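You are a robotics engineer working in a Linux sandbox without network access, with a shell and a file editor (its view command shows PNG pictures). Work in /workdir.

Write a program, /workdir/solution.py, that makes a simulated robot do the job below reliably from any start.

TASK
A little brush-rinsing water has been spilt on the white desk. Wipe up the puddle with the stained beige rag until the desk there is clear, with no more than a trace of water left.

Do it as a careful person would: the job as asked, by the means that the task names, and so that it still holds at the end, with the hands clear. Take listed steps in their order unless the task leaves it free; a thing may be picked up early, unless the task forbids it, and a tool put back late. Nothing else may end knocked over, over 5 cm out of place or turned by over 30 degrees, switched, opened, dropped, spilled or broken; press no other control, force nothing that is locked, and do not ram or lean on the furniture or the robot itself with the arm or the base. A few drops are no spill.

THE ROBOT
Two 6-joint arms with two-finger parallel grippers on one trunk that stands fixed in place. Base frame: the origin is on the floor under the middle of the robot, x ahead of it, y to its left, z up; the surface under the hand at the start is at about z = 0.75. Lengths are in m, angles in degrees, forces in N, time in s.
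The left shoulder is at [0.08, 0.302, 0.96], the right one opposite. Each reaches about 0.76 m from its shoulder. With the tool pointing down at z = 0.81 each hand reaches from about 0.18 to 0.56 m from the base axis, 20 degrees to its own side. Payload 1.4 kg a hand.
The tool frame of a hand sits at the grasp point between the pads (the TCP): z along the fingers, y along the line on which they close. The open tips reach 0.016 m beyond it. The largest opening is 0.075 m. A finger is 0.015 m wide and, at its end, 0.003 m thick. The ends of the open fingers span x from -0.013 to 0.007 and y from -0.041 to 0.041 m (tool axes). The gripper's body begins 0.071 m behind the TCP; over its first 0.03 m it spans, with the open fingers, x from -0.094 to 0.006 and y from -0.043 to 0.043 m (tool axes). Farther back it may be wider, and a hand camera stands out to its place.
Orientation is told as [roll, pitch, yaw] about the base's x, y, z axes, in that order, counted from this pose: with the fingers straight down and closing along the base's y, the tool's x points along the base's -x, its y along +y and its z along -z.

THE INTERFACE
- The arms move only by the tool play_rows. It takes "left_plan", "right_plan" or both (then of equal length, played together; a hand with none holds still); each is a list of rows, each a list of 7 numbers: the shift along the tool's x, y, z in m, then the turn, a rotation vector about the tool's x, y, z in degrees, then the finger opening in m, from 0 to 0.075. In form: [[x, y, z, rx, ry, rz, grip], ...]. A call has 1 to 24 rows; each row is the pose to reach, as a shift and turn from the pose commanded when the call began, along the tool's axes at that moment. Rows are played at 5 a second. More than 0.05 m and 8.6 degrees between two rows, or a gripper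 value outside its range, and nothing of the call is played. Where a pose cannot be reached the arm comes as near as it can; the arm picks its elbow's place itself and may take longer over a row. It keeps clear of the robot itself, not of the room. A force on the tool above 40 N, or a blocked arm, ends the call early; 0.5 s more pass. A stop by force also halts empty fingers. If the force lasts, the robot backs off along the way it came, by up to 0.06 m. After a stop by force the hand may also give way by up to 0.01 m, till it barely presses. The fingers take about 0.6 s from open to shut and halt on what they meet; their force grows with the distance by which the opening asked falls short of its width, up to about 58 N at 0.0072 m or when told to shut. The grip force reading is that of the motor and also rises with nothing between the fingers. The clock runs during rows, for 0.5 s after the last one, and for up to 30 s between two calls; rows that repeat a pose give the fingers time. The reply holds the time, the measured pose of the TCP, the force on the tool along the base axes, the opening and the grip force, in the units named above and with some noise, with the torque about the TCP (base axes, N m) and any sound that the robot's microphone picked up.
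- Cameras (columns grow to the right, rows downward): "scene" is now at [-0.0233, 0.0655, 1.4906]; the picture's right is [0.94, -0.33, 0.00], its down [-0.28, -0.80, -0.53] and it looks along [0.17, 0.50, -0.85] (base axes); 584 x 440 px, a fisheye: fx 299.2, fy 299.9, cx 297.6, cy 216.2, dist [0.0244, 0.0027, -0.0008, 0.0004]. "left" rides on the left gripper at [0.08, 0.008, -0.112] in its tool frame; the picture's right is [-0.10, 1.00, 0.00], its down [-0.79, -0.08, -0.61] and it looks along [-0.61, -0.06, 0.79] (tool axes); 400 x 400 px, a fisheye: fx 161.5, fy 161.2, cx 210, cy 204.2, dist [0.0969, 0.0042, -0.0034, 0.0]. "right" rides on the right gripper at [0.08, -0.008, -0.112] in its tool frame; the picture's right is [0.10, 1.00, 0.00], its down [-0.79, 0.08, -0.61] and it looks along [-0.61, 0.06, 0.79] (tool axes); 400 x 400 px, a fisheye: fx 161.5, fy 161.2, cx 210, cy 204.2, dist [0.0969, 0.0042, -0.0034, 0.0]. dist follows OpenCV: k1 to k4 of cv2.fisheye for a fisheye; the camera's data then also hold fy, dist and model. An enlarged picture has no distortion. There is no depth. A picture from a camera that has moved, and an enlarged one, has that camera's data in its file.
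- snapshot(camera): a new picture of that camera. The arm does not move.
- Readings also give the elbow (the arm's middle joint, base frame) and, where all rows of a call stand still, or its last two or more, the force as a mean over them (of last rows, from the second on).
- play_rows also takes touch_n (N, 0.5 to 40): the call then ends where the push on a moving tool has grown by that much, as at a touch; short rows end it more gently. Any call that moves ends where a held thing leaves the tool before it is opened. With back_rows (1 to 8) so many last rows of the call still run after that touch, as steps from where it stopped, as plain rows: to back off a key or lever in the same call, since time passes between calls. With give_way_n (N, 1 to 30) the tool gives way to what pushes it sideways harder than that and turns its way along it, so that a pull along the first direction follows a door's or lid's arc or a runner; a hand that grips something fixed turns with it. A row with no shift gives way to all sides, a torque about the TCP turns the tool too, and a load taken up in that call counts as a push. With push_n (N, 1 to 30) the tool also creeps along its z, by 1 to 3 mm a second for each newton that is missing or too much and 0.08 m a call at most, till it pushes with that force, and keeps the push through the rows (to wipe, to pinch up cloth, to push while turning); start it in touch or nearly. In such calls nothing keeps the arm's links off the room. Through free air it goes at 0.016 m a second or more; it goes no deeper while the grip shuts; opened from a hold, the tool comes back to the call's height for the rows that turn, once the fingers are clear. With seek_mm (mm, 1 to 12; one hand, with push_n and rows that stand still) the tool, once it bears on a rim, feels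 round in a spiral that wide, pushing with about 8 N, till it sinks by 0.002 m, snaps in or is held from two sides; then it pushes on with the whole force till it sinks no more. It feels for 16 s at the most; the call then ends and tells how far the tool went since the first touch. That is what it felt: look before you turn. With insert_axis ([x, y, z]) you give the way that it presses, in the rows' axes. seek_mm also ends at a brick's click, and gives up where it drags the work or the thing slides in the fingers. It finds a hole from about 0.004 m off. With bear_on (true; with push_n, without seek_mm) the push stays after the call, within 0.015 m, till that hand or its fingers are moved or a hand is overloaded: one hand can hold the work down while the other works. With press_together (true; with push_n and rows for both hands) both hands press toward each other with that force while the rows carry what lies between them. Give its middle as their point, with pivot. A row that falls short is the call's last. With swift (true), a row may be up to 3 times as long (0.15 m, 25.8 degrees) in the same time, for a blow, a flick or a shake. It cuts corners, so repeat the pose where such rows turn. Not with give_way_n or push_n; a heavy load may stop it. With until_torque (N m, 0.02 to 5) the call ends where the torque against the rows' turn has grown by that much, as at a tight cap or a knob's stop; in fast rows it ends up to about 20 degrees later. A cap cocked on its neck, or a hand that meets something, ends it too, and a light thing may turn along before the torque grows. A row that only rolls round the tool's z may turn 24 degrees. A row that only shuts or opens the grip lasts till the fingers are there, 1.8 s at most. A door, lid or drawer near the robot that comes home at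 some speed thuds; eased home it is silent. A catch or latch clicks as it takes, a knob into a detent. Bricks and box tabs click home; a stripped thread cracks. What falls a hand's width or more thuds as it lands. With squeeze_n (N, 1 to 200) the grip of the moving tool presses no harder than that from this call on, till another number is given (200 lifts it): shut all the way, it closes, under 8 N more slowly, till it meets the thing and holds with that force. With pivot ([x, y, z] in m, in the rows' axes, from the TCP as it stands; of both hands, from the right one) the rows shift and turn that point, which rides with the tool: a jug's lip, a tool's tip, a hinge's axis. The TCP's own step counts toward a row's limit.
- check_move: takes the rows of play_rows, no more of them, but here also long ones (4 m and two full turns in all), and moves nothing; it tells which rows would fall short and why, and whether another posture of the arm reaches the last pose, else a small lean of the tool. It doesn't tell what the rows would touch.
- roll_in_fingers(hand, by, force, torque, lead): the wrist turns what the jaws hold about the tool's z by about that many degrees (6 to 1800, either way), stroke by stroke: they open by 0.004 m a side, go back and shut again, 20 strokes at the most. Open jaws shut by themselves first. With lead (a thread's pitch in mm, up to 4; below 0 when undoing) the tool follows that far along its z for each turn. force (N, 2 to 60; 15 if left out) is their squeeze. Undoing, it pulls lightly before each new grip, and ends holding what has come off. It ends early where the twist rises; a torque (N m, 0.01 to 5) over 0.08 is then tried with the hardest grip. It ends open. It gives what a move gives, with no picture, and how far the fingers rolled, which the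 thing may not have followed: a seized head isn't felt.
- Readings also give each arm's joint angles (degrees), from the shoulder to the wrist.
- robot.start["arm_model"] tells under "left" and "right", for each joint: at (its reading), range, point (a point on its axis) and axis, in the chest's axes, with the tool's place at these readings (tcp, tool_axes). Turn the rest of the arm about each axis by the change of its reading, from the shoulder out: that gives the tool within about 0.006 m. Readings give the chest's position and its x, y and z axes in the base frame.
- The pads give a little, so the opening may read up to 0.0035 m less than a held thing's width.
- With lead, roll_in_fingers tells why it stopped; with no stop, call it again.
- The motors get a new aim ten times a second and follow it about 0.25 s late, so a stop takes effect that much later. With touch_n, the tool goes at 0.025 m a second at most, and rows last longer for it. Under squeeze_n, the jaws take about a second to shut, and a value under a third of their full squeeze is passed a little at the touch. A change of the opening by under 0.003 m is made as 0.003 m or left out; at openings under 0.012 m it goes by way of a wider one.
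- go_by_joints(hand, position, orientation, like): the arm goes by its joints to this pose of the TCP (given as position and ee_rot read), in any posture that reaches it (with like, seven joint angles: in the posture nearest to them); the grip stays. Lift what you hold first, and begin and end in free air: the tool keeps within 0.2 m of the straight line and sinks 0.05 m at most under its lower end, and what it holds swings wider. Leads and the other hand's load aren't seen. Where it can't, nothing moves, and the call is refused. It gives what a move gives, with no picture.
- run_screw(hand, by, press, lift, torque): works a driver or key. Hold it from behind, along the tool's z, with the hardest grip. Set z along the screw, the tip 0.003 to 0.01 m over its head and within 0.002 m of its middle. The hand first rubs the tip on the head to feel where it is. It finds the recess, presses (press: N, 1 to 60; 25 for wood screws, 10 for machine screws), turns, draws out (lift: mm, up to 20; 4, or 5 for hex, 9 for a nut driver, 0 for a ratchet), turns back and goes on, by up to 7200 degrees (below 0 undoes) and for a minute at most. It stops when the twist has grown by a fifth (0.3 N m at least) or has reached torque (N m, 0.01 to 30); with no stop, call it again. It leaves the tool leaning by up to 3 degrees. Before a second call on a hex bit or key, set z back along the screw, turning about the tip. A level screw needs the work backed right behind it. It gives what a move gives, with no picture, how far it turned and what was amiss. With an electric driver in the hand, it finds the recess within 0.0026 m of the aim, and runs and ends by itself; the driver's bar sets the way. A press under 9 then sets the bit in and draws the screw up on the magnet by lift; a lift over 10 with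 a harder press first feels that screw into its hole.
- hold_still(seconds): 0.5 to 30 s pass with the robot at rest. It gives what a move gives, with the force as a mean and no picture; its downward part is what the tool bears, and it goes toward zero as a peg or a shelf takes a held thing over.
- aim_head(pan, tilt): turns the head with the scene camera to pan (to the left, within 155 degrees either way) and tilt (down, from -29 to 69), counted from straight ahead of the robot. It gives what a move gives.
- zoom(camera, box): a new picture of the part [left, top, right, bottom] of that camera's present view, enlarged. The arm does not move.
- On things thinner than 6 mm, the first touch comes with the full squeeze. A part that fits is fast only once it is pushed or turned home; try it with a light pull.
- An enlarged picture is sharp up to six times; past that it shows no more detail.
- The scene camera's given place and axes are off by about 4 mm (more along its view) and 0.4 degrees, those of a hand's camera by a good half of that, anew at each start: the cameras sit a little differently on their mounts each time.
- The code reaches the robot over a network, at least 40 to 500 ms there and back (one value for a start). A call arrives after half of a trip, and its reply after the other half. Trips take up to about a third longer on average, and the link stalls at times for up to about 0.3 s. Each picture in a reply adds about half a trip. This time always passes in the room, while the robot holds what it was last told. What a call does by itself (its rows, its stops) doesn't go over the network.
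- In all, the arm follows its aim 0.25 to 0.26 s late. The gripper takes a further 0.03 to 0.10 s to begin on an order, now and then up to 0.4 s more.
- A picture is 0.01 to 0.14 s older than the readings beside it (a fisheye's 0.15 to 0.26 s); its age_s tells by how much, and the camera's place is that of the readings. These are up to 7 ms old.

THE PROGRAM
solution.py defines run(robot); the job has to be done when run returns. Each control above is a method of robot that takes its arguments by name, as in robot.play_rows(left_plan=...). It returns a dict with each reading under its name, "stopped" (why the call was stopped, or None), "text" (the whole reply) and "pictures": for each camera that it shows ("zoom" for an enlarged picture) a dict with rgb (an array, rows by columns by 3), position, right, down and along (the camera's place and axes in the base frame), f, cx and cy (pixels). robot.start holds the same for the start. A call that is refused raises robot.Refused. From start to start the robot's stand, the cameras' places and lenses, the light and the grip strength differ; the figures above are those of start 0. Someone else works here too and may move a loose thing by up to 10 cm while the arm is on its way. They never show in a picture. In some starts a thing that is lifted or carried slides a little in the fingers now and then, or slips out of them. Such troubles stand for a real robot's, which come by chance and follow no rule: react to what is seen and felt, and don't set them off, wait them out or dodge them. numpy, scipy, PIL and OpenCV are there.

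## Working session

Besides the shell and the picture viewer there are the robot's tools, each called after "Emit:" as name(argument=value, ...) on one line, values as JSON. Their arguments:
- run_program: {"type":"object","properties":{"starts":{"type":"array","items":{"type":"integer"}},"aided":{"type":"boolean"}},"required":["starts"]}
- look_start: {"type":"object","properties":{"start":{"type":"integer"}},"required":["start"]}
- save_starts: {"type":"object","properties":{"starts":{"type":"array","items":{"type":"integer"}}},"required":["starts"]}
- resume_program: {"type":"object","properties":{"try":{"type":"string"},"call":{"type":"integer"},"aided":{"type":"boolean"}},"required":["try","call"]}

Start 0 reads:
time_s: 0.0
left_position: [0.2908, 0.3213, 0.936]
left_ee_rot: [-0.3, -0.1, -0.5]
left_force: [-0.7, 0.4, -0.2]
left_torque: [0.0, 0.02, 0.0]
left_width: 0.075
left_gripper_force: 0.1
left_joint angles: [-4.5, 1.6, 0.0, 113.0, 65.3, 89.7, -5.0]
left_elbow: [0.0869, 0.3019, 1.2241]
right_position: [0.2719, 0.0161, 0.9113]
right_ee_rot: [0.4, 0.0, 0.1]
right_force: [-1.5, 0.1, 0.0]
right_torque: [-0.01, 0.02, -0.02]
right_width: 0.075
right_gripper_force: 0.1
right_joint angles: [51.0, 30.9, 0.0, 80.7, 68.0, 89.8, 50.8]
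right_elbow: [0.158, -0.1791, 1.1861]
chest position: [-0.0001, -0.0, 0.96]
chest axes: [[1.0, -0.0004, 0.0], [0.0004, 1.0, 0.0], [0.0, 0.0, 1.0]]
head pan, tilt: [70.9, 58.2]
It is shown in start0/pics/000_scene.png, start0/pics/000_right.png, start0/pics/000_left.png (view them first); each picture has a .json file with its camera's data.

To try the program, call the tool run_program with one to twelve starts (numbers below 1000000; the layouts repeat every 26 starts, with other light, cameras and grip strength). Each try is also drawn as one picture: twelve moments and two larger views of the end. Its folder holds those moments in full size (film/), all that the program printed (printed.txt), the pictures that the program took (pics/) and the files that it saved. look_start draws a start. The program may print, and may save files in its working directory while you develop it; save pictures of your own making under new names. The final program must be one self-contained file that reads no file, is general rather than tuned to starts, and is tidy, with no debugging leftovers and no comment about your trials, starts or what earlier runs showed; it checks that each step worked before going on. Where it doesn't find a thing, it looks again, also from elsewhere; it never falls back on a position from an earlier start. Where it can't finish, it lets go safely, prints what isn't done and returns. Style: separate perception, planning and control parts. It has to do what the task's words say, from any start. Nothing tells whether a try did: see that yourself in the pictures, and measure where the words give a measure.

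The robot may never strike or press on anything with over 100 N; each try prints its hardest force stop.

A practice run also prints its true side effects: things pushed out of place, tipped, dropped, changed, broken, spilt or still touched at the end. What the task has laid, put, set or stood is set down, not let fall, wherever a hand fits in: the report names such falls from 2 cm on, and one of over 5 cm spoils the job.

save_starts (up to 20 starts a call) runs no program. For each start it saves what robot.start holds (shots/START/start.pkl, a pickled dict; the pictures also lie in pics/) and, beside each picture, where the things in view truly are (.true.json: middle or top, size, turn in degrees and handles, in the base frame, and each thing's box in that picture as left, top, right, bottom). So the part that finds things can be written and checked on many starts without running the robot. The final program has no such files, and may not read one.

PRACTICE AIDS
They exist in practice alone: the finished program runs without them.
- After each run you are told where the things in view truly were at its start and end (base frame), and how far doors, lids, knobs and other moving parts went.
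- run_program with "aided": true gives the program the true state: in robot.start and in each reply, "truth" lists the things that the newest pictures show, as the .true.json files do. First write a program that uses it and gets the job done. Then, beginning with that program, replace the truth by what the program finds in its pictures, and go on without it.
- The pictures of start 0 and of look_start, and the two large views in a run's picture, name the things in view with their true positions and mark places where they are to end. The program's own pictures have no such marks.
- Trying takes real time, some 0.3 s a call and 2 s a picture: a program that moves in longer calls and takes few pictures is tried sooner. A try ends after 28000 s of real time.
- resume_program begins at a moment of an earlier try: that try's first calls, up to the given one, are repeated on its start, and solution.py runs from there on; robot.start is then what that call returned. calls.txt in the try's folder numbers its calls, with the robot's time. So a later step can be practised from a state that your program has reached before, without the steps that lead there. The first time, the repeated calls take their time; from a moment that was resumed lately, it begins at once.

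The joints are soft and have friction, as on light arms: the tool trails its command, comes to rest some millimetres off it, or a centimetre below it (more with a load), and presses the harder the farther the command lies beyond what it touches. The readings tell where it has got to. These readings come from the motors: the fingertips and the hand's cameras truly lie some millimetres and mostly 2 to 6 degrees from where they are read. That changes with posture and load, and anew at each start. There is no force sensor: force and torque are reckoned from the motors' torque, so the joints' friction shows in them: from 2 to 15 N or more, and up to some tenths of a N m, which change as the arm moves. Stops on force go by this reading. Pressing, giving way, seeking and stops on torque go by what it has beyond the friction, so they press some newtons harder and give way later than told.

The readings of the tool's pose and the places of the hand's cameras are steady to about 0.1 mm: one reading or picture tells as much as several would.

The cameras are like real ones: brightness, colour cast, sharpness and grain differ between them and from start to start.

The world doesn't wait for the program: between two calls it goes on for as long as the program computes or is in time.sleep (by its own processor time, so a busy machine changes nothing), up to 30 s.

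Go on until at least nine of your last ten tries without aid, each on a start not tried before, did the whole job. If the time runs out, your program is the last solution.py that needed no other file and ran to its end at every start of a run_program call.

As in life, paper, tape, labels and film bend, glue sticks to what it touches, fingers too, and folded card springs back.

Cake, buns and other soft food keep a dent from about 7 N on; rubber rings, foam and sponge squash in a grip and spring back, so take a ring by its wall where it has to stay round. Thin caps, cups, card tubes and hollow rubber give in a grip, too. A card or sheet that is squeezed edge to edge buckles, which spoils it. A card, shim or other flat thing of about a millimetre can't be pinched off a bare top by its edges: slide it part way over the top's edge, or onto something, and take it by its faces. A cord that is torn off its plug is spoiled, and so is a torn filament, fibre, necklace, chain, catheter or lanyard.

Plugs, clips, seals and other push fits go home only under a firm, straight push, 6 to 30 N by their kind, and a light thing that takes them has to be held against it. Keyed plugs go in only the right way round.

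```bash
cd /workdir; ls -laR . | head -50; for f in start0/pics/*.json; do echo $f; cat $f; echo; done; nproc; free -g; python3 -c "import cv2, scipy, numpy; print(cv2.__version__, scipy.__version__, numpy.__version__)"
```

```text
.:
total 16
drwxr-xr-x  4 agent agent 4096 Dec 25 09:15 .
drwxr-xr-x 22 root  root  4096 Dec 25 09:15 ..
drwxr-xr-x  2 agent agent 4096 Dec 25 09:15 pics
drwxr-xr-x  3 agent agent 4096 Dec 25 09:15 start0

./pics:
total 8
drwxr-xr-x 2 agent agent 4096 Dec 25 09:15 .
drwxr-xr-x 4 agent agent 4096 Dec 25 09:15 ..

./start0:
total 12
drwxr-xr-x 3 agent agent 4096 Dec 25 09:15 .
drwxr-xr-x 4 agent agent 4096 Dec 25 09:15 ..
drwxr-xr-x 2 agent agent 4096 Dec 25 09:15 pics

./start0/pics:
total 760
drwxr-xr-x 2 agent agent   4096 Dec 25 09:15 .
drwxr-xr-x 3 agent agent   4096 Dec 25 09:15 ..
-rw-r--r-- 1 agent agent    271 Jan  1  1970 000_left.json
-rw-r--r-- 1 agent agent 219662 Jan  1  1970 000_left.png
-rw-r--r-- 1 agent agent    270 Jan  1  1970 000_right.json
-rw-r--r-- 1 agent agent 202584 Jan  1  1970 000_right.png
-rw-r--r-- 1 agent agent    274 Jan  1  1970 000_scene.json
-rw-r--r-- 1 agent agent 329019 Jan  1  1970 000_scene.png
start0/pics/000_left.json
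{"position": [0.2119, 0.3303, 1.048], "right": [0.1061, 0.9944, -0.0046], "down": [0.7845, -0.0809, 0.6149], "along": [0.611, -0.0688, -0.7886], "f": 161.5, "cx": 210.0, "cy": 204.2, "fy": 161.2, "dist": [0.0969, 0.0042, -0.0034, 0.0], "model": "fisheye", "age_s": 0.237}
start0/pics/000_right.json
{"position": [0.1924, 0.0075, 1.0222], "right": [-0.0992, 0.995, 0.0061], "down": [0.7864, 0.0747, 0.6132], "along": [0.6096, 0.0657, -0.7899], "f": 161.5, "cx": 210.0, "cy": 204.2, "fy": 161.2, "dist": [0.0969, 0.0042, -0.0034, 0.0], "model": "fisheye", "age_s": 0.173}
start0/pics/000_scene.json
{"position": [-0.0233, 0.0655, 1.4906], "right": [0.9447, -0.328, 0.0], "down": [-0.2787, -0.8029, -0.5269], "along": [0.1728, 0.4978, -0.8499], "f": 299.2, "cx": 297.6, "cy": 216.2, "fy": 299.9, "dist": [0.0244, 0.0027, -0.0008, 0.0004], "model": "fisheye", "age_s": 0.183}
2
               total        used        free      shared  buff/cache   available
Mem:               3           0           3           0           0           3
Swap:              0           0           0
4.12.0 1.16.1 2.3.5
```

View /workdir/start0/pics/000_scene.png

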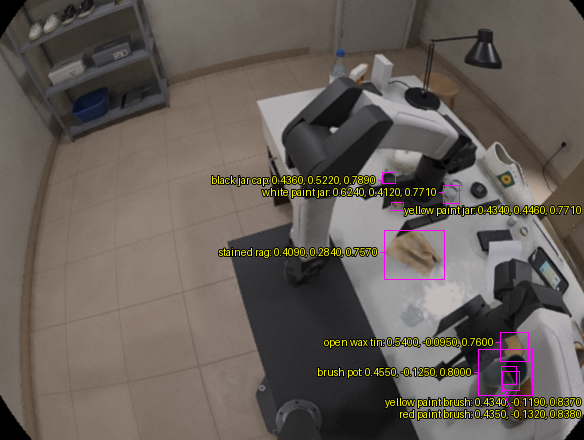

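View /workdir/start0/pics/000_left.png

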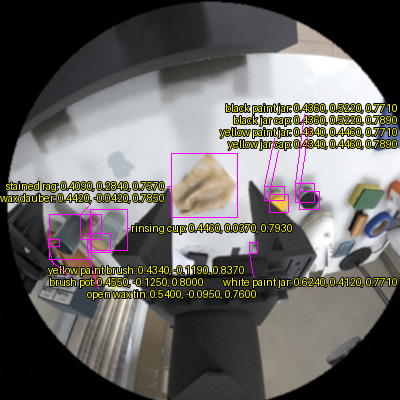

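View /workdir/start0/pics/000_right.png

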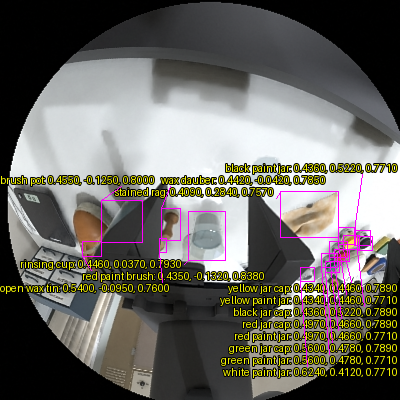

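Emit:
save_starts(starts=[0,1,2,3,4,5,6,7,8,9,10,11,12,13,14,15,16,17,18,19])

```text
shots/0: start.pkl, pics/000_scene.true.json, pics/000_right.true.json, pics/000_left.true.json
shots/1: start.pkl, pics/000_scene.true.json, pics/000_right.true.json, pics/000_left.true.json
shots/2: start.pkl, pics/000_scene.true.json, pics/000_right.true.json, pics/000_left.true.json
shots/3: start.pkl, pics/000_scene.true.json, pics/000_right.true.json, pics/000_left.true.json
shots/4: start.pkl, pics/000_scene.true.json, pics/000_right.true.json, pics/000_left.true.json
shots/5: start.pkl, pics/000_scene.true.json, pics/000_right.true.json, pics/000_left.true.json
shots/6: start.pkl, pics/000_scene.true.json, pics/000_right.true.json, pics/000_left.true.json
shots/7: start.pkl, pics/000_scene.true.json, pics/000_right.true.json, pics/000_left.true.json
shots/8: start.pkl, pics/000_scene.true.json, pics/000_right.true.json, pics/000_left.true.json
shots/9: start.pkl, pics/000_scene.true.json, pics/000_right.true.json, pics/000_left.true.json
shots/10: start.pkl, pics/000_scene.true.json, pics/000_right.true.json, pics/000_left.true.json
shots/11: start.pkl, pics/000_scene.true.json, pics/000_right.true.json, pics/000_left.true.json
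shots/12: start.pkl, pics/000_scene.true.json, pics/000_right.true.json, pics/000_left.true.json
shots/13: start.pkl, pics/000_scene.true.json, pics/000_right.true.json, pics/000_left.true.json
shots/14: start.pkl, pics/000_scene.true.json, pics/000_right.true.json, pics/000_left.true.json
shots/15: start.pkl, pics/000_scene.true.json, pics/000_right.true.json, pics/000_left.true.json
shots/16: start.pkl, pics/000_scene.true.json, pics/000_right.true.json, pics/000_left.true.json
shots/17: start.pkl, pics/000_scene.true.json, pics/000_right.true.json, pics/000_left.true.json
shots/18: start.pkl, pics/000_scene.true.json, pics/000_right.true.json, pics/000_left.true.json
shots/19: start.pkl, pics/000_scene.true.json, pics/000_right.true.json, pics/000_left.true.json
```

Emit:
save_starts(starts=[20,21,22,23,24,25,26,27,28,29,30,31])

```text
shots/20: start.pkl, pics/000_scene.true.json, pics/000_right.true.json, pics/000_left.true.json
shots/21: start.pkl, pics/000_scene.true.json, pics/000_right.true.json, pics/000_left.true.json
shots/22: start.pkl, pics/000_scene.true.json, pics/000_right.true.json, pics/000_left.true.json
shots/23: start.pkl, pics/000_scene.true.json, pics/000_right.true.json, pics/000_left.true.json
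shots/24: start.pkl, pics/000_scene.true.json, pics/000_right.true.json, pics/000_left.true.json
shots/25: start.pkl, pics/000_scene.true.json, pics/000_right.true.json, pics/000_left.true.json
shots/26: start.pkl, pics/000_scene.true.json, pics/000_right.true.json, pics/000_left.true.json
shots/27: start.pkl, pics/000_scene.true.json, pics/000_right.true.json, pics/000_left.true.json
shots/28: start.pkl, pics/000_scene.true.json, pics/000_right.true.json, pics/000_left.true.json
shots/29: start.pkl, pics/000_scene.true.json, pics/000_right.true.json, pics/000_left.true.json
shots/30: start.pkl, pics/000_scene.true.json, pics/000_right.true.json, pics/000_left.true.json
shots/31: start.pkl, pics/000_scene.true.json, pics/000_right.true.json, pics/000_left.true.json
```

```bash
cd /workdir; ls shots/0 shots/0/pics; cat shots/0/pics/000_scene.true.json; echo; python3 -c "
import pickle
s=pickle.load(open('shots/0/start.pkl','rb'))
for k,v in s.items():
    if k=='pictures':
        for c,p in v.items(): print(c,{a:(b if a!='rgb' else b.shape) for a,b in p.items()})
    else: print(k,repr(v))
"
```

```text
shots/0:
pics
start.pkl

shots/0/pics:
000_left.json
000_left.png
000_left.true.json
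000_right.json
000_right.png
000_right.true.json
000_scene.json
000_scene.png
000_scene.true.json
{"time_s": 0.0, "things": [{"name": "stained rag", "centre": [0.409, 0.284, 0.757], "corners": [[0.402, 0.199, 0.751], [0.473, 0.229, 0.753], [0.402, 0.362, 0.755], [0.316, 0.313, 0.751]], "top_z": 0.776, "own_corners": [[0.473, 0.229, 0.753], [0.402, 0.199, 0.751], [0.316, 0.313, 0.751], [0.412, 0.322, 0.751]], "lies_open": 0.71, "box": [384, 230, 444, 279]}, {"name": "rinsing cup", "centre": [0.446, 0.037, 0.793], "size": [0.068, 0.066, 0.085], "yaw": 180.0, "tilt": 0, "foot_top_z": [0.75, 0.835]}, {"name": "yellow paint brush", "centre": [0.434, -0.119, 0.837], "size": [0.19, 0.007, 0.007], "yaw": -178.0, "tilt": 58, "foot_top_z": [0.755, 0.92], "box": [501, 366, 516, 384]}, {"name": "red paint brush", "centre": [0.435, -0.132, 0.838], "size": [0.19, 0.013, 0.007], "yaw": 179.0, "tilt": 58, "foot_top_z": [0.755, 0.92], "box": [502, 371, 519, 390]}, {"name": "wax dauber", "centre": [0.442, -0.042, 0.785], "size": [0.032, 0.032, 0.07], "yaw": 180.0, "tilt": 0, "foot_top_z": [0.75, 0.82]}, {"name": "yellow jar cap", "centre": [0.434, 0.446, 0.789], "size": [0.044, 0.043, 0.012], "yaw": -90.0, "tilt": 0, "foot_top_z": [0.783, 0.795]}, {"name": "yellow paint jar", "centre": [0.434, 0.446, 0.771], "size": [0.042, 0.042, 0.042], "yaw": -90.0, "tilt": 0, "foot_top_z": [0.75, 0.792], "box": [391, 202, 403, 210]}, {"name": "brush pot", "centre": [0.455, -0.125, 0.8], "size": [0.076, 0.076, 0.1], "yaw": 180.0, "tilt": 0, "foot_top_z": [0.75, 0.85], "box": [478, 349, 532, 395]}, {"name": "black jar cap", "centre": [0.436, 0.522, 0.789], "size": [0.044, 0.043, 0.012], "yaw": -90.0, "tilt": 0, "foot_top_z": [0.783, 0.795], "box": [382, 172, 395, 183]}, {"name": "red jar cap", "centre":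 [0.497, 0.466, 0.789], "size": [0.044, 0.043, 0.012], "yaw": -90.0, "tilt": 0, "foot_top_z": [0.783, 0.795]}, {"name": "black paint jar", "centre": [0.436, 0.522, 0.771], "size": [0.042, 0.042, 0.042], "yaw": -90.0, "tilt": 0, "foot_top_z": [0.75, 0.792]}, {"name": "red paint jar", "centre": [0.497, 0.466, 0.771], "size": [0.042, 0.042, 0.042], "yaw": -90.0, "tilt": 0, "foot_top_z": [0.75, 0.792]}, {"name": "open wax tin", "centre": [0.54, -0.095, 0.76], "size": [0.074, 0.074, 0.02], "yaw": 180.0, "tilt": 0, "foot_top_z": [0.75, 0.77], "box": [500, 332, 528, 361]}, {"name": "green jar cap", "centre": [0.56, 0.478, 0.789], "size": [0.044, 0.043, 0.012], "yaw": -90.0, "tilt": 0, "foot_top_z": [0.783, 0.795]}, {"name": "green paint jar", "centre": [0.56, 0.478, 0.771], "size": [0.042, 0.042, 0.042], "yaw": -90.0, "tilt": 0, "foot_top_z": [0.75, 0.792]}, {"name": "white paint jar", "centre": [0.624, 0.412, 0.771], "size": [0.042, 0.042, 0.042], "yaw": -90.0, "tilt": 0, "foot_top_z": [0.75, 0.792], "box": [443, 185, 459, 203]}]}
stopped None
text 'time_s: 0.0\nleft_position: [0.2908, 0.3213, 0.936]\nleft_ee_rot: [-0.3, -0.1, -0.5]\nleft_force: [-0.7, 0.4, -0.2]\nleft_torque: [0.0, 0.02, 0.0]\nleft_width: 0.075\nleft_gripper_force: 0.1\nleft_joint angles: [-4.5, 1.6, 0.0, 113.0, 65.3, 89.7, -5.0]\nleft_elbow: [0.0869, 0.3019, 1.2241]\nright_position: [0.2719, 0.0161, 0.9113]\nright_ee_rot: [0.4, 0.0, 0.1]\nright_force: [-1.5, 0.1, 0.0]\nright_torque: [-0.01, 0.02, -0.02]\nright_width: 0.075\nright_gripper_force: 0.1\nright_joint angles: [51.0, 30.9, 0.0, 80.7, 68.0, 89.8, 50.8]\nright_elbow: [0.158, -0.1791, 1.1861]\nchest position: [-0.0001, -0.0, 0.96]\nchest axes: [[1.0, -0.0004, 0.0], [0.0004, 1.0, 0.0], [0.0, 0.0, 1.0]]\nhead pan, tilt: [70.9, 58.2]'
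time_s 0.0
left_position [0.2908, 0.3213, 0.936]
left_ee_rot [-0.3, -0.1, -0.5]
left_force [-0.7, 0.4, -0.2]
left_torque [0.0, 0.02, 0.0]
left_width 0.075
left_gripper_force 0.1
left_joint angles [-4.5, 1.6, 0.0, 113.0, 65.3, 89.7, -5.0]
left_elbow [0.0869, 0.3019, 1.2241]
right_position [0.2719, 0.0161, 0.9113]
right_ee_rot [0.4, 0.0, 0.1]
right_force [-1.5, 0.1, 0.0]
right_torque [-0.01, 0.02, -0.02]
right_width 0.075
right_gripper_force 0.1
right_joint angles [51.0, 30.9, 0.0, 80.7, 68.0, 89.8, 50.8]
right_elbow [0.158, -0.1791, 1.1861]
chest position [-0.0001, -0.0, 0.96]
chest axes [[1.0, -0.0004, 0.0], [0.0004, 1.0, 0.0], [0.0, 0.0, 1.0]]
head pan, tilt [70.9, 58.2]
scene {'position': array([-0.0233,  0.0655,  1.4906]), 'right': array([ 0.9447, -0.328 ,  0.    ]), 'down': array([-0.2787, -0.8029, -0.5269]), 'along': array([ 0.1728,  0.4978, -0.8499]), 'f': 299.2, 'cx': 297.6, 'cy': 216.2, 'fy': 299.9, 'dist': array([ 0.0244,  0.0027, -0.0008,  0.0004]), 'model': 'fisheye', 'age_s': 0.183, 'rgb': (440, 584, 3)}
right {'position': array([0.1924, 0.0075, 1.0222]), 'right': array([-0.0992,  0.995 ,  0.0061]), 'down': array([0.7864, 0.0747, 0.6132]), 'along': array([ 0.6096,  0.0657, -0.7899]), 'f': 161.5, 'cx': 210.0, 'cy': 204.2, 'fy': 161.2, 'dist': array([ 0.0969,  0.0042, -0.0034,  0.    ]), 'model': 'fisheye', 'age_s': 0.173, 'rgb': (400, 400, 3)}
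left {'position': array([0.2119, 0.3303, 1.048 ]), 'right': array([ 0.1061,  0.9944, -0.0046]), 'down': array([ 0.7845, -0.0809,  0.6149]), 'along': array([ 0.611 , -0.0688, -0.7886]), 'f': 161.5, 'cx': 210.0, 'cy': 204.2, 'fy': 161.2, 'dist': array([ 0.0969,  0.0042, -0.0034,  0.    ]), 'model': 'fisheye', 'age_s': 0.237, 'rgb': (400, 400, 3)}
arm_model {'left': {'at': [-4.54, 1.56, 0.0, 113.03, 65.3, 89.73, -5.01], 'range': [[-148.0, 173.0], [-88.0, 118.0], [0.0, 0.0], [2.0, 175.0], [-88.0, 88.0], [2.0, 178.0], [-118.0, 118.0]], 'point': [[0.06, 0.3, -0.0409], [0.0799, 0.3016, 0.0], [0.0799, 0.3016, 0.0], [0.0871, 0.3021, 0.2639], [0.3341, 0.3217, 0.2165], [0.3736, 0.3249, 0.1426], [0.3343, 0.3216, 0.1072]], 'axis': [[0.0, 0.0, -1.0], [-0.0792, 0.9969, 0.0], [0.0, 0.0, 0.0], [-0.0792, 0.9969, 0.0], [-0.0792, 0.9969, 0.0], [0.9969, 0.0792, 0.0021], [-0.0025, 0.0045, 1.0]], 'slides': [False, False, False, False, False, False, False], 'tcp': [0.2906, 0.3214, -0.0239], 'tool_axes': [[-1.0, 0.0081, -0.0025], [0.0081, 1.0, -0.0044], [0.0025, -0.0045, -1.0]]}, 'right': {'at': [50.96, 30.94, 0.0, 80.73, 68.04, 89.78, 50.81], 'range': [[-148.0, 173.0], [-88.0, 118.0], [0.0, 0.0], [2.0, 175.0], [-88.0, 88.0], [2.0, 178.0], [-118.0, 118.0]], 'point': [[0.06, -0.3, -0.0409], [0.0726, -0.2845, 0.0], [0.0726, -0.2845, 0.0], [0.1581, -0.179, 0.2264], [0.3155, 0.015, 0.1917], [0.3406, 0.046, 0.1179], [0.3157, 0.0155, 0.0824]], 'axis': [[0.0, 0.0, 1.0], [-0.7767, 0.6299, 0.0], [0.0, 0.0, 0.0], [-0.7767, 0.6299, 0.0], [-0.7767, 0.6299, 0.0], [-0.6299, -0.7766, -0.0051], [0.0002, 0.0064, -1.0]], 'slides': [False, False, False, False, False, False, False], 'tcp': [0.2718, 0.0163, -0.0486], 'tool_axes': [[-1.0, -0.0025, -0.0002], [-0.0025, 1.0, 0.0064], [0.0002, 0.0064, -1.0]]}}
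```

```bash
cd /workdir; mkdir -p view; cat > mont.py <<'E'
import pickle,cv2,numpy as np,sys
def mont(ims,cols,out):
    h=max(i.shape[0] for i in ims); w=max(i.shape[1] for i in ims)
    rows=(len(ims)+cols-1)//cols
    M=np.zeros((rows*h,cols*w,3),np.uint8)
    for k,i in enumerate(ims):
        M[k//cols*h:k//cols*h+i.shape[0],k%cols*w:k%cols*w+i.shape[1]]=i
    cv2.imwrite(out,M[:,:,::-1])
if __name__=='__main__':
  for g in range(3):
    ims=[]
    for s in range(g*9,g*9+9):
        d=pickle.load(open(f'shots/{s}/start.pkl','rb'))
        im=d['pictures']['scene']['rgb'].copy()
        cv2.putText(im,str(s),(10,30),0,1,(255,0,0),2)
        ims.append(im)
    mont(ims,3,f'view/scene{g}.png')
E
python3 mont.py
```

```text
(no output)
```

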